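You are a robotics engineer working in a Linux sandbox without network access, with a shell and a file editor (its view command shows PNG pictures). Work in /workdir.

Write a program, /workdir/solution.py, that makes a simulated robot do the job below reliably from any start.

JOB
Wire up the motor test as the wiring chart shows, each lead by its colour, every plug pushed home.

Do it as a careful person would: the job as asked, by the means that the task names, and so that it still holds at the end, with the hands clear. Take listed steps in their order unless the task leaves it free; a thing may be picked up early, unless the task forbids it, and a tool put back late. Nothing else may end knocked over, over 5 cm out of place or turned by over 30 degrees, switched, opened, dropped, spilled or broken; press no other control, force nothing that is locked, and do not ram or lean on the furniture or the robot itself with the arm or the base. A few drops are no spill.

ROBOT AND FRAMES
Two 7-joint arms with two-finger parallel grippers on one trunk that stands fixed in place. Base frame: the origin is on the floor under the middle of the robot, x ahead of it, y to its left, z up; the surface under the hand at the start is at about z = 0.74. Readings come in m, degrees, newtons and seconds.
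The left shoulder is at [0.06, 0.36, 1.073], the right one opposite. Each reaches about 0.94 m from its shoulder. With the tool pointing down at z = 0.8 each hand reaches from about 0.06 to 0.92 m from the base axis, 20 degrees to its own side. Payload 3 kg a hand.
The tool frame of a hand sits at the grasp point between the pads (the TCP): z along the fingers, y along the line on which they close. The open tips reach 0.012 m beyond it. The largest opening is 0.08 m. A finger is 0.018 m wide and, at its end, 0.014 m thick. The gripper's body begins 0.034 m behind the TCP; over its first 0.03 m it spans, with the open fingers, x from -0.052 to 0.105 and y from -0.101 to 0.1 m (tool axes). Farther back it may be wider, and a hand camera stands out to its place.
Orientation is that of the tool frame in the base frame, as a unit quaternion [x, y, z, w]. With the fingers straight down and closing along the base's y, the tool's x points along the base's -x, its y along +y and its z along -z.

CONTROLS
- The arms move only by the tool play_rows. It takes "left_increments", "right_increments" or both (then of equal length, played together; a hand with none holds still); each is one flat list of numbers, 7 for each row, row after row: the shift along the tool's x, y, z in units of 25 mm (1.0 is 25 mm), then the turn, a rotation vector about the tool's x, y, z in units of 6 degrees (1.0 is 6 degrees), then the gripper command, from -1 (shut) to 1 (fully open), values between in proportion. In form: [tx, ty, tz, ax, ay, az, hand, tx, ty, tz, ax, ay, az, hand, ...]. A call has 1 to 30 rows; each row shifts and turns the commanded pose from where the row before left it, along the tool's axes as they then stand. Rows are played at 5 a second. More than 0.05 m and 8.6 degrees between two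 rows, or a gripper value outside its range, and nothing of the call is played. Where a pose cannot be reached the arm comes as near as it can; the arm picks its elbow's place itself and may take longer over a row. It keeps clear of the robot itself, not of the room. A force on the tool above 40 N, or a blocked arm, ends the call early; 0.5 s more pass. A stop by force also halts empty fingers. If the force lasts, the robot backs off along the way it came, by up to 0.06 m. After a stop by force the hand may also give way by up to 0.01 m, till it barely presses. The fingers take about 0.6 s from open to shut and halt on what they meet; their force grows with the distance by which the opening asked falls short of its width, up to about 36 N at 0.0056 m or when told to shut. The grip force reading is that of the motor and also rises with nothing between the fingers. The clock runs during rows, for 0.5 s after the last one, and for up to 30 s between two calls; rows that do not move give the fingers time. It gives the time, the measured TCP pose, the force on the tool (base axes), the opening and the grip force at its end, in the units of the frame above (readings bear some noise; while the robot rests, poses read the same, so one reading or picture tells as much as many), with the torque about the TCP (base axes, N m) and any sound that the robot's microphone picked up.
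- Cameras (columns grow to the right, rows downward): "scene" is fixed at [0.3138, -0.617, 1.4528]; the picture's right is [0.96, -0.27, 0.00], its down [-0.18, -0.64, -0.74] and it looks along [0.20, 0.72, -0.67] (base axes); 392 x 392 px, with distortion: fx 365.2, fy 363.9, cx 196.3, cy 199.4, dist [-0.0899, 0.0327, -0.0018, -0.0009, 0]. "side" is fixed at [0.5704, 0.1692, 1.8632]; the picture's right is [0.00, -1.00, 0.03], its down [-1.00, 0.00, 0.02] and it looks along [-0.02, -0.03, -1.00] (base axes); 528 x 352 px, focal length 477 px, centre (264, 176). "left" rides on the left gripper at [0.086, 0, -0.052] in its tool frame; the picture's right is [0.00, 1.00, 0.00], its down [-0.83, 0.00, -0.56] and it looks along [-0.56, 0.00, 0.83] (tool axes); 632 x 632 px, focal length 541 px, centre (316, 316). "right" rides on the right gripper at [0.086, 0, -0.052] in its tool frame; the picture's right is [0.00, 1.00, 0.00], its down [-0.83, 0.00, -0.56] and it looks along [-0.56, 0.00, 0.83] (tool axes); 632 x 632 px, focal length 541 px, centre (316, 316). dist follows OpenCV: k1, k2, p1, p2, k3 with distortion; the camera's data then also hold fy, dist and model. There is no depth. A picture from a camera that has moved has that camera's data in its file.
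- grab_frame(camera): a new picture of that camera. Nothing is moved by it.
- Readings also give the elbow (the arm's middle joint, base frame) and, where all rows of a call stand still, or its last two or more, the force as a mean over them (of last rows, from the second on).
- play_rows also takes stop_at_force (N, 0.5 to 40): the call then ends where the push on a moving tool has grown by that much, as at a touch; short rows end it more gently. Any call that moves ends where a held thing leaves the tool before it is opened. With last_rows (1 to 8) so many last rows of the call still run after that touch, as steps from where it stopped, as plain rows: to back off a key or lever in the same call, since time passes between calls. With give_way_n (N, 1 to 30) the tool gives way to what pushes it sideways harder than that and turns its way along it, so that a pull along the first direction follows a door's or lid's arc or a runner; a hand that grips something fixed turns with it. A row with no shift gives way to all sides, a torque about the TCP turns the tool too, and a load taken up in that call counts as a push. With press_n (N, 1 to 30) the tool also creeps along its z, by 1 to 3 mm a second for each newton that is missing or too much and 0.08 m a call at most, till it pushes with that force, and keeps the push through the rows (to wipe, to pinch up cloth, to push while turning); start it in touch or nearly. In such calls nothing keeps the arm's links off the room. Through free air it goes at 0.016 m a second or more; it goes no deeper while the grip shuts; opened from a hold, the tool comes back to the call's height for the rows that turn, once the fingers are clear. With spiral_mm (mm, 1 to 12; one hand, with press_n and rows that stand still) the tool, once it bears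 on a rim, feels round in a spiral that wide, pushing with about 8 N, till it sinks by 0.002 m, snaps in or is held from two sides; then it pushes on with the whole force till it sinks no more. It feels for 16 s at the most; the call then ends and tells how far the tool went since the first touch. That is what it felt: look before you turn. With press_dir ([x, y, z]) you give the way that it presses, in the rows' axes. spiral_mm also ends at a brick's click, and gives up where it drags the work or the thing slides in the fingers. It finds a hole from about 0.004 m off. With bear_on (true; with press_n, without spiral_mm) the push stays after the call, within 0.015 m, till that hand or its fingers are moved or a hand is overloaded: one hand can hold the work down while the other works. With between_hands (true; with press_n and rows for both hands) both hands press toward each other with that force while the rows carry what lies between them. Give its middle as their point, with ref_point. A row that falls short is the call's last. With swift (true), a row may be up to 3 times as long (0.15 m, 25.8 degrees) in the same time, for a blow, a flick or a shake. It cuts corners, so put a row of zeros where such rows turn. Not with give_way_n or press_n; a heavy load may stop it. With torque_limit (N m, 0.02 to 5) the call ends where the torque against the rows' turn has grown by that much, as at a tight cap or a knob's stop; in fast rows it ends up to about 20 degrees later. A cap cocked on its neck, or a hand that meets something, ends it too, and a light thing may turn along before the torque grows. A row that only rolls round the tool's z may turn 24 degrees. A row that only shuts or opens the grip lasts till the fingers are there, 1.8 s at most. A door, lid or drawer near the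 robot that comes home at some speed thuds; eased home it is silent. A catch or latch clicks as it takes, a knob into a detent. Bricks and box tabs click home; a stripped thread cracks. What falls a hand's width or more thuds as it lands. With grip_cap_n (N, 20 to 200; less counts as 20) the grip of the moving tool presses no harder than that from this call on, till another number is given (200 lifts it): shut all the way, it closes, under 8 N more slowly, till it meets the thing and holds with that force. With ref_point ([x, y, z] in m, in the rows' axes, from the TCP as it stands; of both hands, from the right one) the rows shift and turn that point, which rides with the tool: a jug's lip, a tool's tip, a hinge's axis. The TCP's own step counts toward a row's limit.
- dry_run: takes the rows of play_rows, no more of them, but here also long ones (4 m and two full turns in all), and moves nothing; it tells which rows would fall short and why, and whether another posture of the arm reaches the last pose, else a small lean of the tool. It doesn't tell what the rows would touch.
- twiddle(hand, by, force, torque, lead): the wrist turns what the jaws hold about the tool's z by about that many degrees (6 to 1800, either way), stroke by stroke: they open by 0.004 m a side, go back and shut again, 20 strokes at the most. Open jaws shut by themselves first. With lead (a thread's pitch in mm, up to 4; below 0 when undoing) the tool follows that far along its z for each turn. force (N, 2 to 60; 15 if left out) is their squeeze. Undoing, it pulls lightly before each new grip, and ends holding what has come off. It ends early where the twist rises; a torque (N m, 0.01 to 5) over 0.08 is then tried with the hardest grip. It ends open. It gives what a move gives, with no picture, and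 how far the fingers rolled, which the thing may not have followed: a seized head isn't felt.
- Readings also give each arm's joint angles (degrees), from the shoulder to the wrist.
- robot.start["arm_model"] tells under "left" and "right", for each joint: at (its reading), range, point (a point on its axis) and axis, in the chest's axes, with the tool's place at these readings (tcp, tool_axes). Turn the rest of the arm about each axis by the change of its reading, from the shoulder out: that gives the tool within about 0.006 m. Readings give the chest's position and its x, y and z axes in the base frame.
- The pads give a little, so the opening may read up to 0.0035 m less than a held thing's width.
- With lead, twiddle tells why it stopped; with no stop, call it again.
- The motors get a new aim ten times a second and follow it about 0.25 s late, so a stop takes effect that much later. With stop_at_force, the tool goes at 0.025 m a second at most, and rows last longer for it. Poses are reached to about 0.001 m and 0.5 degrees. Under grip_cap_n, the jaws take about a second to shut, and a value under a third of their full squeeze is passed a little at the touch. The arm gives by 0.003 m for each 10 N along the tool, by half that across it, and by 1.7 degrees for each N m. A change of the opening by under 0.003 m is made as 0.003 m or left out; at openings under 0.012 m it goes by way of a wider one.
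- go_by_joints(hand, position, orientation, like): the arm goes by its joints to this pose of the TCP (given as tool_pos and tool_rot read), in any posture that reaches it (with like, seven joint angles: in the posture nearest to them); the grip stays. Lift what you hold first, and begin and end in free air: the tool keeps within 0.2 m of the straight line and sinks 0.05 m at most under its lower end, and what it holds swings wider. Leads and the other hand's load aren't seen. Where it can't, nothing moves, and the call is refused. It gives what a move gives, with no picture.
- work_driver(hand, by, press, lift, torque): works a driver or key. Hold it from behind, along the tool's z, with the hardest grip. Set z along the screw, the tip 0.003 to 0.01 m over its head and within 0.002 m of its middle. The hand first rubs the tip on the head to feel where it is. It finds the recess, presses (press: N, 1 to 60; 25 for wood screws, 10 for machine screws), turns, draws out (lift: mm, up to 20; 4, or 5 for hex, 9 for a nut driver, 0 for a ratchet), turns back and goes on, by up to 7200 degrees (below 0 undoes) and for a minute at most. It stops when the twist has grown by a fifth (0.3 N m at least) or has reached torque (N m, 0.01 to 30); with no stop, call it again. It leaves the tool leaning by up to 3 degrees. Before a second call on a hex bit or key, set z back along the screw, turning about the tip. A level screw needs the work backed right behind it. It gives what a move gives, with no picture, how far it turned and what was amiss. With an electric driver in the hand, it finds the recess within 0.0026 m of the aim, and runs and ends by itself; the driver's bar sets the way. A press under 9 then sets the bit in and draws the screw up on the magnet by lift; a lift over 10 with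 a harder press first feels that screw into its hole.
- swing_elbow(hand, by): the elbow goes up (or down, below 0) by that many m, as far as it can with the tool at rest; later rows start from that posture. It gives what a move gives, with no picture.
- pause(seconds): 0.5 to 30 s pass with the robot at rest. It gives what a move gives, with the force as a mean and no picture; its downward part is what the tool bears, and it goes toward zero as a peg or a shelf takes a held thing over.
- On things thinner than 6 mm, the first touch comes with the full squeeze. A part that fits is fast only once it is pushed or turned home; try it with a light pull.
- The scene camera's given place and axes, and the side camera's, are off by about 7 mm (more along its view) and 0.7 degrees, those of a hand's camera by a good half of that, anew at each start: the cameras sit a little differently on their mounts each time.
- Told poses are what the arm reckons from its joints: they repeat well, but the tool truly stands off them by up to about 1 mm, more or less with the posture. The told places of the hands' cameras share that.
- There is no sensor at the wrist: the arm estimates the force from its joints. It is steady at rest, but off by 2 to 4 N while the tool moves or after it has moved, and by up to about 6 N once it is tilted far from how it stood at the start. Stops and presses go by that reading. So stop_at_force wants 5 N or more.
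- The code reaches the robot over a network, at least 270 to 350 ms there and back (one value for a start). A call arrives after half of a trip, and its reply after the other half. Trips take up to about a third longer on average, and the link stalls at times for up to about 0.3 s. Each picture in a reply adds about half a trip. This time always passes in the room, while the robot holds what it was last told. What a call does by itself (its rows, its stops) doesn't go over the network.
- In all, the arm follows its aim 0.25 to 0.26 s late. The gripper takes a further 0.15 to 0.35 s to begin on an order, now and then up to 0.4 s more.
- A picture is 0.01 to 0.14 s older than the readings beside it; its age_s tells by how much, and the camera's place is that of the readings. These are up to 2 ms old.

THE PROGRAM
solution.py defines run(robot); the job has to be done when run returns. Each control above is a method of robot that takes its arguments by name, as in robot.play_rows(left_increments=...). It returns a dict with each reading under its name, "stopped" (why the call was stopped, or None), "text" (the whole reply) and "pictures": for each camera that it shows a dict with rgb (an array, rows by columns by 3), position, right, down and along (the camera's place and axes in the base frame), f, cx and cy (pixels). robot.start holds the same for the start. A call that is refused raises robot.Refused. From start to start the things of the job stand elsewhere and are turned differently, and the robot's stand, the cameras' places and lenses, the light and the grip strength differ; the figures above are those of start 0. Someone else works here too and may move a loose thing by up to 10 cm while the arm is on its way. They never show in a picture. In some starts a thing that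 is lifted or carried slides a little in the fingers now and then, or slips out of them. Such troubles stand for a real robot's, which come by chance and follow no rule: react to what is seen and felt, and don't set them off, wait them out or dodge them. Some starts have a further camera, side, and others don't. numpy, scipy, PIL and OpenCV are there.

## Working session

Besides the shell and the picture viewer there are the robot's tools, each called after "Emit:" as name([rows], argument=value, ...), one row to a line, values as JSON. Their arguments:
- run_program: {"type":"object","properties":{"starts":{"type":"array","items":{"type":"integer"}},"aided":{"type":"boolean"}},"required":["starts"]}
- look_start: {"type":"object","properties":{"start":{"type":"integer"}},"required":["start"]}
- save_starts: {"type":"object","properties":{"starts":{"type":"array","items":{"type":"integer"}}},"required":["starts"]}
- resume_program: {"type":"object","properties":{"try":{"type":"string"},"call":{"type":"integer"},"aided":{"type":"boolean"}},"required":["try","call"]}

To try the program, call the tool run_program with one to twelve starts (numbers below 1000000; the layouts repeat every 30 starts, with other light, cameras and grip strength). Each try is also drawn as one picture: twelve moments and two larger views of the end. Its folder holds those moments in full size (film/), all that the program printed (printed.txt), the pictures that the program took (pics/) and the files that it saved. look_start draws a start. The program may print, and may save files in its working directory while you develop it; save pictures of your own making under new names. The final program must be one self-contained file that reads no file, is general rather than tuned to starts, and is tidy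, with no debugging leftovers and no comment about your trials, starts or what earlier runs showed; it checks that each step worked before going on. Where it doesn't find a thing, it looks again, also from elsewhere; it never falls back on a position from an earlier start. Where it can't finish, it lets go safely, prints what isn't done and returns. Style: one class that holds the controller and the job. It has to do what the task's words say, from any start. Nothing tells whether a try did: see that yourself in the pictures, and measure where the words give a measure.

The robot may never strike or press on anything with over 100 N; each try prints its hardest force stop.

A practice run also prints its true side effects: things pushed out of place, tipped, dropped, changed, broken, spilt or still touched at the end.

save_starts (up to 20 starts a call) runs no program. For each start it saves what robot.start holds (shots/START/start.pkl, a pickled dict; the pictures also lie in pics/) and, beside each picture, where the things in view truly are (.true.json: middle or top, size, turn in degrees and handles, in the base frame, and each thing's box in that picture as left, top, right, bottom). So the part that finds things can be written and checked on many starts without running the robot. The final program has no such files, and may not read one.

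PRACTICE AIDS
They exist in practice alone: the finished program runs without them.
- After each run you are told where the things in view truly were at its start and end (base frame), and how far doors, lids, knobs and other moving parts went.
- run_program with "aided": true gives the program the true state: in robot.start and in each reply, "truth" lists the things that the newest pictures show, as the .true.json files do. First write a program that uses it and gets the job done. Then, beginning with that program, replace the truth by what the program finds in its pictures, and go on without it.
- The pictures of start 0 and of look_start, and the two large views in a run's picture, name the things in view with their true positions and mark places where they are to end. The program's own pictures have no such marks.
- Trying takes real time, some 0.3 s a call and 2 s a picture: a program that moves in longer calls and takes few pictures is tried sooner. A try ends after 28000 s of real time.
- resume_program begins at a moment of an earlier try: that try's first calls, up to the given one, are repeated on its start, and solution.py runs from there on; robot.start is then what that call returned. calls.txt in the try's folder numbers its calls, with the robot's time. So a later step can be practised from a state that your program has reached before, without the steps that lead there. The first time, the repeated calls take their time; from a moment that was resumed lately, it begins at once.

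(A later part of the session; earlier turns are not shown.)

View /workdir/v/a.png

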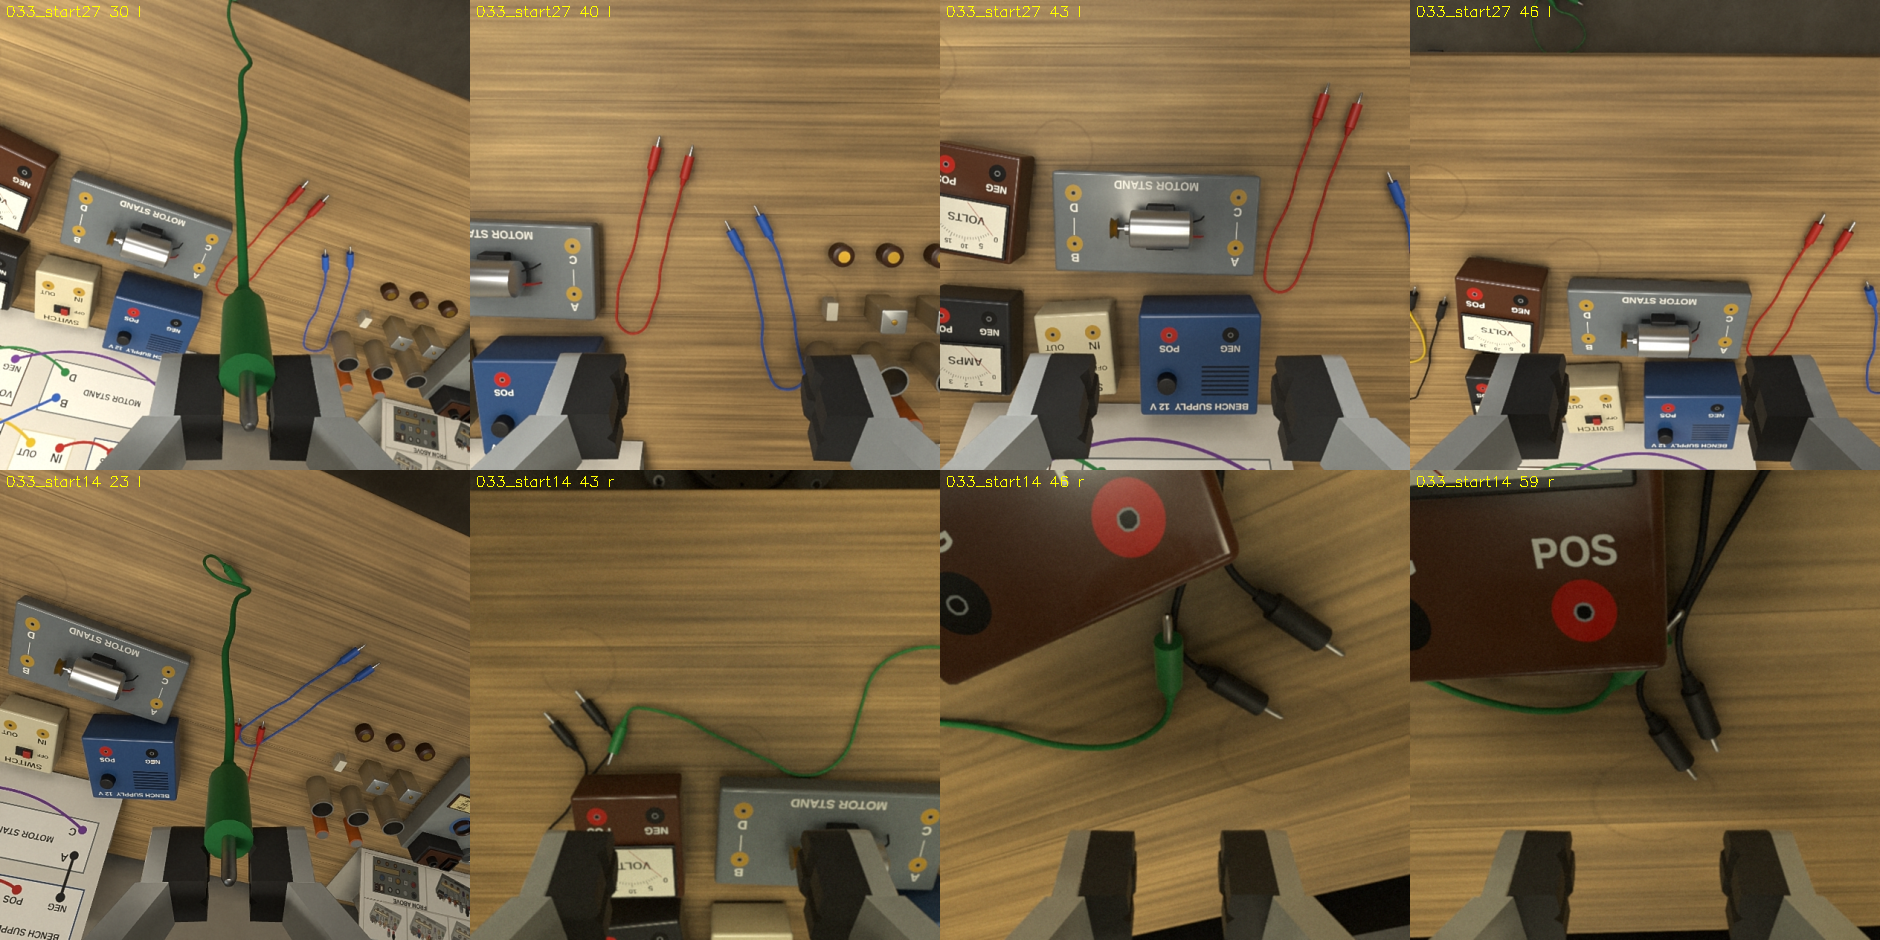

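```bash
cd /workdir; wc -l src/*.py; cat src/a_head.py src/b_motion.py
```

```text
  166 src/a_head.py
  191 src/b_motion.py
  484 src/c_vision.py
  764 src/d_job.py
   45 src/z_dev.py
 1650 total
"""Wires up the motor test as its wiring chart shows.

The hand cameras find the boxes, the leads and the chart. Each plug is picked off the table across
its barrel, turned in the air till it points along the fingers (the other hand holds its pin
meanwhile), aimed at its socket by sight and touch, and pressed home.

Lengths are in metres, angles in degrees. A hand's attitude is (yaw, roll, tilt) from "fingers down,
camera toward the robot". A plug is placed by the middle of its barrel's front face and by its axis,
which points to the tip of the pin.
"""
from itertools import combinations, product
from types import SimpleNamespace as Thing

import cv2
import numpy as np
from scipy.optimize import least_squares, minimize
from scipy.spatial import cKDTree
from scipy.spatial.transform import Rotation

SIDE = {"left": 1, "right": -1}
OTHER = {"left": "right", "right": "left"}
UP = np.array([0.0, 0.0, 1.0])
DOWN = np.diag([-1.0, 1.0, -1.0])
CAMERA_PLACE = np.array([0.0864, 0.0, -0.052])
CAMERA_AXIS = np.array([-0.5627, 0.0, 0.8267])
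TABLE = 0.74
WORKTOP = (0.2, 0.88, -0.7, 0.75)
RADIUS, BARREL, PIN = 0.006, 0.028, 0.014
LYING = TABLE + RADIUS
BITE = 0.0092           # how far beyond the TCP a barrel is taken from the table
PROUD = 0.021           # how far beyond the TCP a barrel's face stands for plugging
HANG = 0.47             # from the TCP down to the tip of a lead's other plug
REACH = 0.785           # from the shoulder, with the fingers down
TURNING_HEIGHT = 1.03

# Spots on a plug's outline: how far ahead of the barrel's face, the radius there, the angle round
# the axis, and the way that the edge faces (0 sideways, 1 ahead, -1 back).
OUTLINE = {
    "sides": [(-length, RADIUS, side * 90, 0) for side in (-1, 1) for length in np.linspace(0.001, 0.026, 12)],
    "face": [(0, RADIUS, side * angle, 1) for side in (-1, 1) for angle in range(24, 70, 7)],
    "back": [(-BARREL, 0.0058, side * angle, -1) for side in (-1, 1) for angle in (44, 52, 60, 68)],
    "pin": [(length, min(0.00183, 0.001 + 0.3 * (PIN - length)), side * 90, 0)
            for side in (-1, 1) for length in np.linspace(0.0005, 0.0135, 14)],
    "tip": [(PIN, 0.0009, angle, 1) for angle in (-45, -20, 1, 20, 45)]}
SPOTS = np.concatenate(list(OUTLINE.values()))
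PARTS = np.array([part for part, spots in OUTLINE.items() for _ in spots])
ON_PIN = SPOTS[:, 0] > 0

# Colours as chroma, (r - g, g - b) / (r + g + b), once the table is balanced to WOOD_RGB.
WOOD_RGB = np.array([1.25, 1.0, 0.675])
WOOD = np.array([0.082, 0.108])
LEADS = {"black": (0.02, 0.03), "red": (0.47, 0.045), "yellow": (0.105, 0.295),
         "blue": (-0.125, -0.215), "green": (-0.29, 0.245), "purple": (0.17, -0.21)}
# Paints of the boxes: chroma, and brightness as a share of the table's.
PAINTS = {"blue": (-0.13, -0.22, 0.6), "cream": (0.02, 0.07, 1.6), "black": (0.02, 0.03, 0.3),
          "brown": (0.17, 0.05, 0.5), "grey": (-0.015, 0.0, 0.95), "white": (0.015, 0.04, 1.7),
          "red": (0.47, 0.02, 0.8), "brass": (0.11, 0.24, 1.1), "wood": (*WOOD, 0.9)}
# Boxes in their own axes, x away from the reader. Areas are (x0, x1, y0, y1).
METER = dict(top=0.791, body=(-0.022, 0.1, -0.051, 0.051), humps=[],
             marks=[("white", (0.037, 0.097, -0.043, 0.043))],
             sockets={"NEG": (0, 0.028, "black"), "POS": (0, -0.028, "red")})
BOXES = {
    "supply": dict(top=0.811, paint="blue", body=(-0.025, 0.101, -0.069, 0.069),
                   humps=[(0.827, (0.045, 0.073, -0.052, -0.024))],
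                   marks=[("black", (0.047, 0.071, -0.049, -0.027))],
                   sockets={"NEG": (0, 0.035, "black"), "POS": (0, -0.035, "red")}),
    "switch": dict(top=0.791, paint="cream", body=(-0.025, 0.082, -0.044, 0.044),
                   humps=[(0.805, (0.036, 0.06, -0.016, 0.016))],
                   marks=[("black", (0.039, 0.057, -0.013, 0.013)),
                          ("red", (0.042, 0.057, -0.001, 0.01))],
                   sockets={"IN": (0, 0.024, "brass"), "OUT": (0, -0.024, "brass")}),
    "ammeter": dict(METER, paint="black"),
    "voltmeter": dict(METER, paint="brown"),
    "stand": dict(top=0.773, paint="grey", body=(-0.054, 0.064, -0.121, 0.121), marks=[],
                  humps=[(0.825, (-0.02, 0.031, -0.06, 0.045))],
                  sockets={"A": (0.03, 0.095, "brass"), "B": (0.03, -0.095, "brass"),
                           "C": (-0.03, 0.095, "brass"), "D": (-0.03, -0.095, "brass")}),
}
GROUNDS = sorted({TABLE, *(box["top"] for box in BOXES.values())})
BACK_ROW = ["supply NEG", "supply POS", "switch IN", "switch OUT", "ammeter NEG", "ammeter POS"]


class Setback(Exception):
    """A step did not work."""


class Slid(Setback):
    """A held plug is not where it was thought to be."""


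def unit(vector):
    return vector / (np.linalg.norm(vector, axis=-1, keepdims=True) + 1e-12)


def span(a, b):
    """Distance between two places as seen from above."""
    return float(np.hypot(a[0] - b[0], a[1] - b[1]))


def heading(angle):
    return np.array([np.cos(np.radians(angle)), np.sin(np.radians(angle)), 0.0])


def bearing(vector):
    return float(np.degrees(np.arctan2(vector[1], vector[0])))


def wrap(angle):
    return (angle + 180) % 360 - 180


def turned(yaw, roll=0.0, tilt=0.0):
    return Rotation.from_euler("ZXY", [yaw, roll, tilt], degrees=True).as_matrix()


def tool_axes(attitude):
    return turned(*attitude) @ DOWN


def goal(place, attitude, opening=None, step=0.045):
    return Thing(place=np.array(place, float), attitude=np.array(attitude, float),
                 opening=opening, step=step)


def lattice(xs, ys, z=0.0):
    x, y = np.meshgrid(xs, ys, indexing="ij")
    return np.stack([x, y, np.full(x.shape, z)], -1)


def within(points, area):
    x, y = points[..., 0], points[..., 1]
    return (x > area[0]) & (x < area[1]) & (y > area[2]) & (y < area[3])


def pixels(view, points):
    local = (points - view.place) @ view.axes
    return local[..., :2] / np.maximum(local[..., 2:], 1e-3) * view.focal + view.centre


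def on_plane(view, pixel, point, normal=UP):
    ray = view.axes @ np.append((np.asarray(pixel) - view.centre) / view.focal, 1.0)
    return view.place + ray * ((point - view.place) @ normal) / (ray @ normal)


def sample(image, where):
    """The image's values at pixel places of any shape; zero outside."""
    flat = np.asarray(where, "f4").reshape(-1, 2)
    padded = np.pad(flat, ((0, -len(flat) % 1024), (0, 0))).reshape(-1, 1024, 2)
    values = cv2.remap(image, padded, None, cv2.INTER_LINEAR)
    return values.reshape((-1,) + image.shape[2:])[:len(flat)].reshape(
        np.shape(where)[:-1] + image.shape[2:])


def blur(image, sigma):
    return cv2.GaussianBlur(np.asarray(image, "f4"), (0, 0), sigma)


def peaks(score, count, apart):
    """Indices of the highest separate maxima."""
    score = score.copy()
    for _ in range(count):
        i, j = np.unravel_index(score.argmax(), score.shape)
        yield i, j
        score[max(i - apart, 0):i + apart, max(j - apart, 0):j + apart] = -np.inf


class Wiring:
    """The controller of both arms, and the job."""

    def __init__(self, robot):
        self.robot = robot
        self.state = robot.start
        self.opening = {hand: self.width(hand) for hand in SIDE}
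        self.cameras = {}
        self.boxes = {}
        self.chart = {}
        self.overview = []
        self.surveyed = False
        self.doubted = set()
        self.home = {}
        self.held = {}
        self.laid = {}
        self.cables = {}
        self.snags = {}
        self.clutter = np.zeros((0, 3))
        self.used_spots = {colour: [] for colour in LEADS}
        self.misses = []
        self.tip_error = dict.fromkeys(SIDE, 0.002)
        self.stuck = set()

    # ------------------------------------------------------------------ moving

    def place(self, hand):
        return np.array(self.state[hand + "_tool_pos"], float)

    def axes(self, hand):
        return Rotation.from_quat(self.state[hand + "_tool_rot"]).as_matrix()

    def attitude(self, hand):
        yaw, roll, tilt = Rotation.from_matrix(self.axes(hand) @ DOWN).as_euler("ZXY", degrees=True)
        return np.array([self.wrist_yaw(hand, yaw), roll, tilt])

    def width(self, hand):
        return self.state[hand + "_opening"]

    def force(self, hand):
        return np.array(self.state[hand + "_ft_force"], float)

    @staticmethod
    def wrist_yaw(hand, yaw):
        """The same yaw, counted the way round that the wrist can turn."""
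        return SIDE[hand] * ((SIDE[hand] * yaw + 237.5) % 360 - 237.5)

    @staticmethod
    def shoulder(hand):
        return np.array([0.06, 0.36 * SIDE[hand], 1.073])

    def yaw_range(self, hand, place):
        """The inward yaws that the wrist allows with the fingers down."""
        swing = -SIDE[hand] * bearing(place - self.shoulder(hand))
        return max(-192 - swing, -232), min(102 - swing, 117)

    def reaches(self, hand, place, yaw=None):
        low, high = self.yaw_range(hand, place)
        return (0.31 < span(place, self.shoulder(hand)) < REACH
                and (yaw is None or low <= SIDE[hand] * self.wrist_yaw(hand, yaw) <= high))

    def row(self, hand, shift=(0, 0, 0), turn=(0, 0, 0)):
        return [*(np.asarray(shift) / 0.025), *(np.asarray(turn) / 6), self.opening[hand] / 0.04 - 1]

    def rows_to(self, hand, goals):
        place, attitude, axes, rows = self.place(hand), self.attitude(hand), self.axes(hand), []
        for target in goals:
            if target.opening is not None:
                self.opening[hand] = target.opening
            shift, turn = target.place - place, target.attitude - attitude
            angle = np.hypot(turn[0], turn[2]) + abs(turn[1])
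            count = max(1, int(np.ceil(max(np.linalg.norm(shift) / target.step, angle / 8.3))))
            for k in range(1, count + 1):
                new = tool_axes(attitude + turn * k / count)
                rows.append(self.row(hand, axes.T @ shift / count,
                                     Rotation.from_matrix(axes.T @ new).as_rotvec(degrees=True)))
                axes = new
            place, attitude = target.place, target.attitude
        return rows

    def play(self, rows, settle=0, **options):
        """Plays the rows of one hand or both; tells whether all of them ran."""
        count = max(len(some) for some in rows.values()) + settle
        rows = {hand: some + [self.row(hand)] * (count - len(some)) for hand, some in rows.items()}
        for first in range(0, count, 30):
            flat = {hand + "_increments": [float(v) for row in some[first:first + 30] for v in row]
                    for hand, some in rows.items()}
            try:
                self.state = self.robot.play_rows(**flat, **options)
            except self.robot.Refused as refusal:
                raise Setback(f"a move was refused: {refusal}") from None
            if self.state["stopped"]:
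                note("STOP", self.state["stopped"][:260])  #D
                return False
        return True

    def move(self, plan, settle=0, **options):
        """Takes each hand in the plan through its goals; tells whether all arrived."""
        ran = self.play({hand: self.rows_to(hand, goals) for hand, goals in plan.items()},
                        settle, **options)
        for hand, goals in plan.items():  #D
            note("   move", hand, goals[-1].place, goals[-1].attitude.round(), "err", ((self.place(hand) - goals[-1].place) * 1000).round(1), "F", self.force(hand), "w", self.width(hand), "q", np.round(self.state[hand + "_joint angles"]).astype(int))  #D
        return ran and all(self.is_at(hand, goals[-1]) for hand, goals in plan.items())

    def is_at(self, hand, target):
        return (np.linalg.norm(self.place(hand) - target.place) < 0.012
                and np.abs(self.attitude(hand) - target.attitude).max() < 3)

    def must_move(self, plan, settle=0):
        if not self.move(plan, settle):
            raise Setback("an arm did not get where it was sent")

    def set_fingers(self, hand, opening):
        self.opening[hand] = opening
        self.play({hand: [self.row(hand)] * 2})
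        if opening == 0 and self.state[hand + "_grasp_force"] < 15:
            self.play({hand: [self.row(hand)] * 3})
        note("   fingers", hand, opening, self.width(hand), self.state[hand + "_grasp_force"])  #D
        return self.width(hand)

    def aloft(self, hand, target, height=0.97):
        """Goals that take a hand up, over and down to the target."""
        here, goals = self.place(hand), []
        if span(here, target.place) > 0.03 or np.abs(self.attitude(hand) - target.attitude).max() > 15:
            if here[2] < height - 0.02:
                goals.append(goal([*here[:2], height], self.attitude(hand)))
            if target.place[2] < height:
                goals.append(goal([*target.place[:2], height], target.attitude, target.opening))
        return goals + [target]

    @staticmethod
    def parking(hand):
        """Where a hand waits, out of the other one's way and turned so that it can help."""
        return goal([0.42, 0.48 * SIDE[hand], 1.1], (-90 * SIDE[hand], 0, 0))

    def twists(self, hand, target):
        """Whether rows to this goal would roll the upper arm far from its posture with the elbow up."""
        return (abs(self.state[hand + "_joint angles"][2]) > 22
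                or abs(target.attitude[0] - self.attitude(hand)[0]) > 60)

    def swing_to(self, hand, target):
        """Goes by the joints to a goal in free air, into the posture with the elbow up."""
        swing = -SIDE[hand] * bearing(target.place - self.shoulder(hand))
        try:
            self.state = self.robot.go_by_joints(
                hand=hand, position=target.place.tolist(),
                orientation=Rotation.from_matrix(tool_axes(target.attitude)).as_quat().tolist(),
                like=[swing, 0, 0, 130, 0, 50, float(swing + SIDE[hand] * target.attitude[0])])
            note("   swing", hand, target.place, target.attitude.round(), np.round(self.state[hand + "_joint angles"]).astype(int), self.state["stopped"])  #D
        except self.robot.Refused as refusal:
            note("SWING REFUSED", hand, target.place, target.attitude, refusal)  #D
            return False
        return self.is_at(hand, target)

    def untwist(self, hand):
        """Lifts a hand and brings it into an easy posture."""
        self.rise(hand, 0.97)
        easy = goal(self.place(hand), (35 * SIDE[hand], 0, 0))
        if self.twists(hand, easy):
            self.swing_to(hand, easy)

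    def rise(self, hand, height):
        here = self.place(hand)
        if here[2] < height - 0.02:
            self.move({hand: [goal([*here[:2], height], self.attitude(hand), step=0.03)]})

    def send(self, hand, target, by_joints=False):
        """Sends a hand through free air to a goal; tells whether it arrived."""
        for stuck in (False, True):
            if stuck or by_joints or self.twists(hand, target):
                self.rise(hand, 0.97)
                self.swing_to(hand, goal([*target.place[:2], max(target.place[2], 0.97)], target.attitude))
            if (self.is_at(hand, target) and target.opening is None) or self.move({hand: self.aloft(hand, target)}):
                return True
        return False

    def visit(self, hand, target):
        """Sends one hand out of the way and the other to a goal; tells whether that one arrived."""
        parking = self.parking(OTHER[hand])
        self.send(OTHER[hand], parking, not self.is_at(OTHER[hand], parking))
        return self.send(hand, target)

    def clear_hands(self):
        for hand in sorted(SIDE, key=lambda hand: -SIDE[hand] * self.place(hand)[1]):
            self.send(hand, goal(self.parking(hand).place, (0, 0, 0)))

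    @staticmethod
    def viewpoint(point, distance, yaw=0.0, tilt=22.0, opening=0.044):
        axes = tool_axes((yaw, 0, tilt))
        return goal(point - axes @ (CAMERA_AXIS * distance + CAMERA_PLACE), (yaw, 0, tilt), opening)
```

```bash
cd /workdir; sed -n 1,400p src/d_job.py
```

```text
    # ------------------------------------------------------------------ survey

    def photograph(self, targets):
        """Sends hands to viewpoints and takes a picture with each."""
        if any(self.twists(hand, target) for hand, target in targets.items()):
            self.clear_hands()
        self.move({hand: self.aloft(hand, target) for hand, target in targets.items()})
        return [self.snapshot(hand) for hand in targets]

    def survey(self):
        """Looks over the table and notes where the boxes, the leads and the loose plugs are."""
        shots = []
        for x, ys, tilt in ((0.62, (0.47, -0.36), 22), (0.68, (0.24, -0.1), 22), (0.53, (0.2, -0.14), 3)):
            shots += self.photograph({hand: self.viewpoint(np.array([x, y, LYING]), 0.5, tilt=tilt)
                                      for hand, y in zip(SIDE, ys)})
        if not self.cameras:
            self.cameras = {hand: self.calibrate([s for s in shots if s.hand == hand]) for hand in SIDE}
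        self.overview = [self.develop(shot) for shot in shots]
        further = [(0.6, 0.17), (0.74, 0.3), (0.55, 0.33)]
        while not self.find_boxes(self.overview):
            if not further:
                raise Setback("the boxes were not found")
            x, y = further.pop(0)
            self.overview += map(self.develop, self.photograph(
                {hand: self.viewpoint(np.array([x, y - 0.34 * (hand == "right"), LYING]), 0.46, tilt=12)
                 for hand in SIDE}))
        self.map_table()
        if not self.chart:
            self.consult_chart()
        self.snags = {colour: self.find_snag(colour) for colour in LEADS if self.anchor(colour) is None}
        self.surveyed = True

    def consult_chart(self):
        foot = np.mean([self.socket(name) for name in BACK_ROW], 0) + [0.2, 0, 0.07]
        for hand, shift, distance in (("left", 0, 0.52), ("right", 0, 0.52), ("left", 0.06, 0.46),
                                      ("right", -0.06, 0.58)):
            self.visit(hand, self.viewpoint(foot + [0, shift, 0], distance, -12 * SIDE[hand], -12))
            self.chart = self.read_chart(self.look(hand), foot)
            note(self.chart)  #D
            if self.chart:
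                return
        raise Setback("the wiring chart could not be read")

    def map_table(self):
        """Notes where the overview shows clutter or no table, and where each lead lies."""
        floor = lattice(np.arange(0.16, 0.92, 0.002), np.arange(-0.62, 0.72, 0.002), TABLE)
        bare, seen = np.zeros(floor.shape[:2], bool), np.zeros(floor.shape[:2], bool)
        cables = {colour: np.zeros(floor.shape[:2], bool) for colour in LEADS}
        for view in self.overview:
            where = pixels(view, floor)
            shown = sample(view.free * self.off_solids(view), where) > 0.99
            tones = sample(view.tones, where)
            shares = {colour: sample(self.share(view, colour), where) > 0.3 for colour in LEADS}
            wooden = (np.linalg.norm(tones[..., :2] - WOOD, axis=2) < 0.045) & (tones[..., 2] > -0.5)
            odd = cv2.morphologyEx((shown & ~wooden).astype("u1"), cv2.MORPH_OPEN, np.ones((9, 9))) > 0
            bare |= shown & ~odd
            seen |= shown
            for colour, share in shares.items():
                cables[colour] |= shown & share & ~odd
        self.clutter = floor[::3, ::3][(seen & ~bare)[::3, ::3]]
        self.cables = {colour: floor[lies & bare] for colour, lies in cables.items()}

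    def find_snag(self, colour):
        """If a lead may run under boxes: their names, their side, and a place there from which to lift it."""
        for plug in self.sight_plugs(self.overview, colour, 0.3):
            cable, places = self.cables[colour], {}
            cable = cable[within((cable - plug.front) @ turned(bearing(plug.axis)), (-0.29, 0, -0.13, 0.13))]
            side = np.sign(plug.front[1] - np.mean([box.place[1] for box in self.boxes.values()]))
            for name, box in self.boxes.items():
                x0, x1, _, y1 = BOXES[name]["body"]
                local = (cable - box.place) @ turned(box.yaw) * [1, side, 1]
                if within(local, (x0 - 0.014, x1 + 0.014, 0, y1 + 0.014)).sum() > 3:
                    places[name] = self.on_box(box, (x0 + x1) / 2, side * (y1 + 0.06))
            if places:
                return Thing(boxes=set(places), side=side, place=max(places.values(), key=lambda p: p[0]))
        return None

    def under_stand(self, colour):
        """Whether the stand may be on this lead, and is still bare, so that a hand can raise it."""
        return not self.home and bool(self.snags.get(colour)) and "stand" in self.snags[colour].boxes

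    # ------------------------------------------------------------------ room for the hands

    def solids(self):
        """The boxes and the seated plugs as (origin, yaw, area, top)."""
        for name, box in self.boxes.items():
            for top, area in [(BOXES[name]["top"], BOXES[name]["body"])] + BOXES[name]["humps"]:
                yield box.place, box.yaw, area, top
        for name in self.home:
            place = self.socket(name)
            yield place, 0, (-0.007, 0.007, -0.007, 0.007), place[2] + 0.042

    def gap(self, points):
        """Distance from each point to the nearest solid, sideways or down."""
        least = np.full(points.shape[:-1], 1.0)
        for origin, yaw, (x0, x1, y0, y1), top in self.solids():
            x, y, _ = np.moveaxis((points - origin) @ turned(yaw), -1, 0)
            beside = np.hypot(np.maximum(np.maximum(x0 - x, x - x1), 0), np.maximum(np.maximum(y0 - y, y - y1), 0))
            least = np.minimum(least, np.where(beside > 0, np.maximum(beside, points[..., 2] - top),
                                               points[..., 2] - top))
        return least

    @staticmethod
    def hand_points(place, attitude, opening):
        """Points on the underside of a hand: fingers first, then palm, bracket and camera."""
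        fingers = [(x, side * (opening / 2 + y), z) for x in (-0.009, 0.009) for side in (-1, 1)
                   for y, z in ((0, 0.012), (0.013, 0.011), (0.018, -0.008), (0.026, -0.025))]
        palm = [(x, y, z) for y in np.linspace(-0.1, 0.1, 21)
                for x, z in ((-0.012, -0.034), (0.012, -0.034), (-0.024, -0.05), (0.024, -0.05))]
        rest = [(x, y, z) for y in (-0.016, 0, 0.016) for x, z in (
            (-0.052, -0.046), (-0.03, -0.046), (0.09, -0.048), (0.072, -0.06), (0.106, -0.072))]
        return place + np.array(fingers + palm + rest) @ tool_axes(attitude).T

    @staticmethod
    def nearest(points, others):
        """Distance from each point to the nearest of the others, as seen from above."""
        return cKDTree(others[:, :2]).query(points[..., :2])[0] if len(others) else np.ones(points.shape[:-1])

    def plugging_yaw(self, hand, name, anchor):
        """The yaw in which a hand has room at a socket and lets the cable fall clear of the others.

        The cable leaves by the hand's back, which should face the robot and the lead's other end.
        """
        place = self.socket(name) + UP * PROUD
        low, high = self.yaw_range(hand, place)

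        def cost(yaw):
            room = self.gap(self.hand_points(place, (yaw, 0, 0), 0.024)[16:]).min()
            away = abs(wrap(yaw - bearing(anchor - place)))
            return (1e4 * max(0.008 - room, 0) + 0.06 * abs(SIDE[hand] * yaw - 60) + 0.3 * abs(wrap(yaw - 180))
                    + 0.4 * span(anchor, place) * away + 0.5 * max(away - 110, 0))

        return min(SIDE[hand] * np.arange(max(low + 15, -200), high - 5, 5), key=cost)

    @staticmethod
    def turning_place(hand, wish):
        """The place nearest to the wish in which both wrists can do their part in turning a plug."""
        x = np.clip(wish[0], 0.44, 0.55)
        return np.array([x, SIDE[hand] * np.clip(SIDE[hand] * wish[1], 0.4 - 0.62 * x, 0.28), TURNING_HEIGHT])

    def free_spot(self, hand, colour, anchor, sockets):
        """Open table within the cable's reach of the anchor, from where a hand can serve a socket."""
        spots = lattice(np.arange(0.3, 0.76, 0.02), np.arange(-0.42, 0.48, 0.02), LYING).reshape(-1, 3)
        lying = [points for other, points in self.cables.items() if other != colour]
        room = np.minimum(self.gap(spots * [1, 1, 0]), self.nearest(spots, self.clutter) + 0.04)
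        apart = self.nearest(spots, np.concatenate(lying + [np.zeros((0, 3))]))
        takers = [h for h in SIDE if any(self.reaches(h, self.socket(name)) for name in sockets)]

        def strain(taker, spot):
            low, high = self.yaw_range(taker, spot)
            yaw = SIDE[taker] * self.wrist_yaw(taker, bearing(anchor - spot))
            return (150 * max(span(spot, self.shoulder(taker)) - 0.7, 0) + 0.2 * max(low + 25 - yaw, yaw + 25 - high, 0)
                    + 100 * max(-0.2 - SIDE[taker] * spot[1], 0))

        def cost(k):
            spot, length = spots[k], span(spots[k], anchor)
            turning = self.turning_place(hand, spot + 0.17 * heading(bearing(anchor - spot)))
            return (100 * max(0.11 - room[k], 0) + 200 * max(0.07 - room[k], 0) + 60 * max(0.06 - apart[k], 0)
                    + 200 * max(length - 0.32, 0) + 5 * abs(length - 0.24) + 50 * max(0.34 - spot[0], 0)
                    + 200 * max(span(spot, turning) - 0.23, 0) + min([25] + [strain(h, spot) for h in takers])
                    + sum(4 for used in self.used_spots[colour] if span(used, spot) < 0.05)
                    + 200 * max(abs(span(spot, self.shoulder(hand)) - 0.49) - 0.15, 0))

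        best = min(range(len(spots)), key=cost)
        note("spot", spots[best], "cost %.1f room %.3f apart %.3f anchor %.3f" % (cost(best), room[best], apart[best], span(spots[best], anchor)))  #D
        return spots[best]

    # ------------------------------------------------------------------ picking up

    def open_sockets(self, colour):
        return [name for name in self.chart[colour] if name not in self.home]

    def anchor(self, colour):
        """Where the other end of a lead is: in its socket, or where it was laid."""
        seated = [name for name in self.chart[colour] if name in self.home]
        return self.socket(seated[0]) if seated else self.laid.get(colour)

    def sight_plugs(self, views, colour, least=0.4, grounds=(TABLE,)):
        """The loose plugs of a colour that the views show at least so clearly, each once."""
        plugs = [plug for view, ground in product(views, grounds) for plug in self.find_plugs(view, colour, ground)]
        kept = []
        for plug in sorted(plugs, key=lambda p: -p.score):
            if (plug.score > least and any(self.reaches(hand, plug.front) for hand in SIDE)
                    and all(span(self.middle(plug), self.middle(other)) > 0.02 for other in kept)):
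                kept.append(plug)
        return kept[:len(self.open_sockets(colour))]

    @staticmethod
    def middle(plug):
        return plug.front - plug.axis * BARREL / 2

    def hindrance(self, plug, slide, run_up):
        """Rates what lies on a plug or beside it where the pads take it, and what bulks where they land."""
        view, frame = plug.view, turned(bearing(plug.axis))
        others = np.max([self.share(view, colour) for colour in LEADS if colour != plug.colour], 0)
        anything = np.maximum(others, self.share(view, plug.colour))

        def seen(image, xs, ys, lift=0.0):
            spots = lattice(np.arange(*xs) / 1000 + slide, np.arange(*ys) / 1000, lift)
            return sample(image, pixels(view, self.middle(plug) + spots @ frame.T))

        across = seen(others, (-10, 11), (-4, 5), 0.004).mean()
        sides = [(9 * side, 29 * side, side) for side in (-1, 1)]
        beside = max(seen(anything, (-10, 11), ys)[:, :16].mean() for ys in sides)
        landing = (1000 * run_up - 14 - 12 * (run_up > 0), 1000 * run_up + 14)
        bulk = max(cv2.blur(seen(anything, landing, ys), (9, 9)).max() for ys in sides)
        note("   hindrance", slide, run_up, "%.2f %.2f %.2f" % (across, beside, bulk)) if bulk > 0.6 else None  #D
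        return 60 * max(across - 0.02, 0) + 3 * beside + 40 * max(bulk - 0.75, 0)

    def grasps(self, plug):
        """Ways to take a plug, each with a cost; one that is not direct only serves to lay it elsewhere."""
        sockets, snag, ways = self.open_sockets(plug.colour), self.snags.get(plug.colour), []
        stretches = {hand: min(span(self.socket(name), self.shoulder(hand)) for name in sockets) for hand in SIDE}
        for slide, run_up, toll in ((0, 0, 0), (-0.004, 0, 0.8), (0, 0.04, 3), (0, 0.06, 4), (0, -0.045, 8)):
            hindrance = toll + self.hindrance(plug, slide, run_up)
            skews = range(-24, 25, 12) if run_up else range(-48, 49, 12)
            for hand, flip, skew, roll in product(SIDE, (0, 180), skews, (0, -3, 3, -6, 6)):
                attitude = np.array([self.wrist_yaw(hand, bearing(-plug.axis) + flip + skew), roll, 0])
                place = self.middle(plug) + plug.axis * slide - tool_axes(attitude)[:, 2] * BITE
                landing, opening = place + run_up * plug.axis, 0.02 + 0.0003 * abs(skew) + 4e-6 * skew ** 2
                if not all(self.reaches(hand, point, attitude[0]) for point in (place, landing)):
                    continue
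                points = np.array([self.hand_points(point, attitude, opening) for point in (place, landing)])
                gaps = self.gap(points)
                room = min(gaps[:, :16].min() - 0.001, gaps[:, 16:].min())
                if room < -0.001:
                    continue
                direct = not (flip or snag) and stretches[hand] < REACH
                tried = [miss for miss in self.misses if span(miss.place, place) < 0.012]
                cost = (hindrance + abs(skew) / 12 * (1 + 2 * bool(run_up)) + abs(roll) / 4
                        + 7 * (not direct) + 2 * bool(flip) + 10 * bool(snag and snag.side != SIDE[hand])
                        + 1500 * max(0.004 - room, 0) + 5 * (1 - plug.score) + 2 * span(place, self.shoulder(hand))
                        + 100 * direct * max(stretches[hand] - 0.73, 0) + 100 * max(-0.25 - SIDE[hand] * place[1], 0)
                        + min(0.15 * (self.nearest(points, self.clutter) < 0.008).sum(), 5)
                        + sum(1 + 5 * (miss.run_up == run_up) * (1 + (np.abs(miss.attitude - attitude).max() < 10))
                              for miss in tried))
                ways.append(Thing(hand=hand, plug=plug, place=place, attitude=attitude, opening=opening,
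                                  run_up=run_up, snag=snag, direct=direct, cost=cost))
        return ways

    def best_grasp(self, plugs):
        """The easiest grasp; of a lead that runs under a box, the outer plug is preferred."""
        snag = plugs and self.snags.get(plugs[0].colour)
        outer = max(plugs, key=lambda plug: snag.side * self.middle(plug)[1]) if snag else None
        return min((way for plug in plugs for way in self.grasps(plug)), default=None,
                   key=lambda way: way.cost - 12 * (way.plug is outer))

    def search(self, colour):
        """Looks over the table, first where the lead is expected, till a plug can be taken."""
        expected = self.laid.get(colour)
        spots = [(0.45, 0.22), (0.45, -0.12), (0.66, 0.42), (0.66, -0.32), (0.7, 0.05), (0.4, 0.5), (0.4, -0.4)]
        if expected is not None:
            spots = [expected[:2] + [0.04, 0]] + sorted(spots, key=lambda spot: span(spot, expected))
        views = []
        for spot in spots:
            hand = min(SIDE, key=lambda h: (SIDE[h] * spot[1] < -0.2, min(
                span(self.socket(name), self.shoulder(h)) for name in self.open_sockets(colour))))
            self.visit(hand, self.viewpoint(np.array([*spot, LYING]), 0.4, tilt=15))
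            views.append(self.look(hand))
            grasp = self.best_grasp(self.sight_plugs(views[-1:], colour))
            if grasp:
                return grasp
        grasp = self.best_grasp(self.sight_plugs(views, colour, 0.25, GROUNDS))
        if grasp is None:
            raise Setback(f"no {colour} plug could be found and taken")
        return grasp

    def approach(self, colour):
        """Brings a hand over a loose plug of this colour and gives the grasp, as seen from there."""
        seen = [] if colour in self.laid else self.sight_plugs(self.overview, colour)
        grasp = self.best_grasp(seen) or self.search(colour)
        for _ in range(5):
            hand = grasp.hand
            hover = goal(grasp.place + UP * 0.1, (grasp.attitude[0], 0, 0), grasp.opening)
            if not self.visit(hand, hover):
                self.misses.append(grasp)
                raise Setback(f"the hand did not get over the {colour} plug")
            view = self.look(hand)
            grasp = self.best_grasp(self.sight_plugs([view], colour) or [
                plug for plug in self.find_plugs(view, colour, grasp.plug.ground)
                if span(self.middle(plug), self.middle(grasp.plug)) < 0.012])
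            if grasp is None:
                grasp = self.search(colour)
            elif (grasp.hand == hand and span(grasp.place, hover.place) < 0.05
                  and abs(grasp.attitude[0] - hover.attitude[0]) < 50):
                return grasp
        raise Setback(f"the {colour} plug did not stay in sight")

    def creep(self, hand, target):
        """Moves gently to a goal; tells whether nothing was in the way."""
        for _ in range(2):
            self.move({hand: [goal(target.place, target.attitude, step=0.005)]}, stop_at_force=10)
            if np.linalg.norm(self.place(hand) - target.place) < 0.0025:
                return True
        return False

    def take(self, grasp):
        """Comes down round a plug and shuts; a run-up along the table first shoves aside what lies close."""
        hand, landing = grasp.hand, grasp.place + grasp.run_up * grasp.plug.axis
        height = 0.07 if self.nearest(landing, self.clutter) < 0.13 else 0.035
        self.must_move({hand: [goal(landing + UP * height, grasp.attitude, grasp.opening)]})
        if not self.creep(hand, goal(landing, grasp.attitude)) or (grasp.run_up and not self.creep(hand, grasp)):
            return False
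        if 0.008 < self.set_fingers(hand, 0) < 0.0128:
            return True
        self.set_fingers(hand, grasp.opening)
        return False

    def pick(self, colour):
        """Lifts a loose plug of this colour off the table and gives the grasp."""
        grasp = self.approach(colour)
        hand = grasp.hand
        note("grasp", colour, hand, grasp.place, grasp.attitude.round(), "RUNUP" * bool(grasp.run_up), grasp.run_up, "cost %.1f score %.2f" % (grasp.cost, grasp.plug.score), self.middle(grasp.plug), round(bearing(grasp.plug.axis)), "TRUE", true_plugs(colour))  #D
        if not self.take(grasp):
            self.misses.append(grasp)
            raise Setback(f"the fingers did not close on the {colour} plug alone")
        axes, way = self.axes(hand), np.sign(grasp.plug.axis @ self.axes(hand)[:, 0])
        middle = (self.middle(grasp.plug) - self.place(hand)) @ axes * [1, 0, 1]
        self.held[hand] = Thing(colour=colour, axis=np.array([way, 0, 0]), front=middle + [way * BARREL / 2, 0, 0])
        self.carry(hand, [goal(grasp.place + UP * 0.05, grasp.attitude, step=0.015)])
        if grasp.snag:
            self.draw_out(hand, grasp.snag)
        else:
            self.lift(hand)
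        return grasp

    def hanging(self, hand, point, height, inset=0.05):
        """The goal in which a lead's other plug hangs this high, as near over a point as the arm allows."""
        shoulder, z = self.shoulder(hand), TABLE + HANG + height
        reach = np.clip(span(point, shoulder) - inset, 0.28, 0.66 - 0.9 * max(z - 1.24, 0))
        place = shoulder + reach * heading(bearing(point - shoulder))
        return goal([*place[:2], z], (20 * SIDE[hand], 0, 0), step=0.035)

    def lift(self, hand):
        """Lifts a plug: with a slack cable if the other one is seated, else till the lead hangs free."""
        colour, spot = self.held[hand].colour, self.place(hand)
        loose = len(self.open_sockets(colour)) == 2
        if not loose:
            way = self.anchor(colour) - spot
            spot = spot + unit(way) * max(span(way, (0, 0)) - 0.24, 0)
        self.carry(hand, [goal([*spot[:2], 0.97], (self.attitude(hand)[0], 0, 0), step=0.02)])
        self.untwist(hand)
        if loose:
            self.carry(hand, [self.hanging(hand, spot, 0, 0), self.hanging(hand, spot, 0.11)])

    def draw_out(self, hand, snag):
        """Takes a plug round to the side of the box that its cable runs under, and lifts it there.

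        Pulled level, the cable would drag the box by a foot. From the side a low box only rocks till
        the cable has slipped past; the stand could tip over, so the other hand holds it up.
        """
        helper, attitude = OTHER[hand], (self.attitude(hand)[0], 0, 0)
        path = [self.place(hand)] + [point for point in np.linspace(self.place(hand), snag.place, 8)
                                     if self.reaches(hand, point, attitude[0])]
        height = next(z for z in np.arange(0.85, 1, 0.01) if all(
            self.gap(self.hand_points([*point[:2], z], attitude, 0.012)).min() > 0.012 for point in path))
        note("outward", snag.boxes, len(path), path[-1], height)  #D
        self.surveyed = False
        self.carry(hand, [goal([*point[:2], height], attitude, step=0.02) for point in (path[0], path[-1])])
        if not self.under_stand(self.held[hand].colour) or snag.side != SIDE[hand]:
            return self.lift(hand)
        rest = self.raise_stand(helper, snag.side)
        try:
            self.lift(hand)
        finally:
            if rest and self.width(helper) > 0.03:
                self.move({helper: [rest]})
            self.set_fingers(helper, 0.07)
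            self.send(helper, self.parking(helper))

    def raise_stand(self, hand, side):
        """Takes the motor beside its saddle and raises that end of the stand; gives the goal that lowers it."""
        stand = self.boxes["stand"]
        attitude = (stand.yaw + 90 * side, 0, -25)
        for along, height in ((0.024, 0.031), (0.028, 0.033), (0.021, 0.034)):
            grip = self.on_box(stand, 0.005, 0.006 + along * side) + UP * height
            if not (self.send(hand, goal(grip + UP * 0.045, attitude, 0.07)) and self.creep(hand, goal(grip, attitude))):
                break
            if (0.036 < self.set_fingers(hand, 0) < 0.046
                    and self.move({hand: [goal(grip + UP * 0.022, attitude, step=0.006)]})):
                return goal(grip - UP * 0.002, attitude, step=0.006)
            self.set_fingers(hand, 0.07)
        return None

    def carry(self, hand, goals, others=None):
        """Moves a held plug and makes sure that it came along."""
        arrived = self.move({hand: goals, **(others or {})})
        if self.width(hand) < 0.007:
            raise Setback(f"the {self.held.pop(hand).colour} plug slipped out of the fingers")
        if not arrived:
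            raise Setback("an arm did not get where it was sent")

    def lay_out(self, hand, socket, later):
        """Lands the free plug of a hanging lead on open table near the first socket."""
        colour = self.held[hand].colour
        spot = self.laid[colour] = self.free_spot(hand, colour, socket, later)
        self.cables.pop(colour, None)
        self.snags.pop(colour, None)
        self.carry(hand, [self.hanging(hand, spot, 0.11), self.hanging(hand, spot, 0.01)])
        return self.turning_place(hand, spot + 0.17 * heading(bearing(socket - spot)))
```

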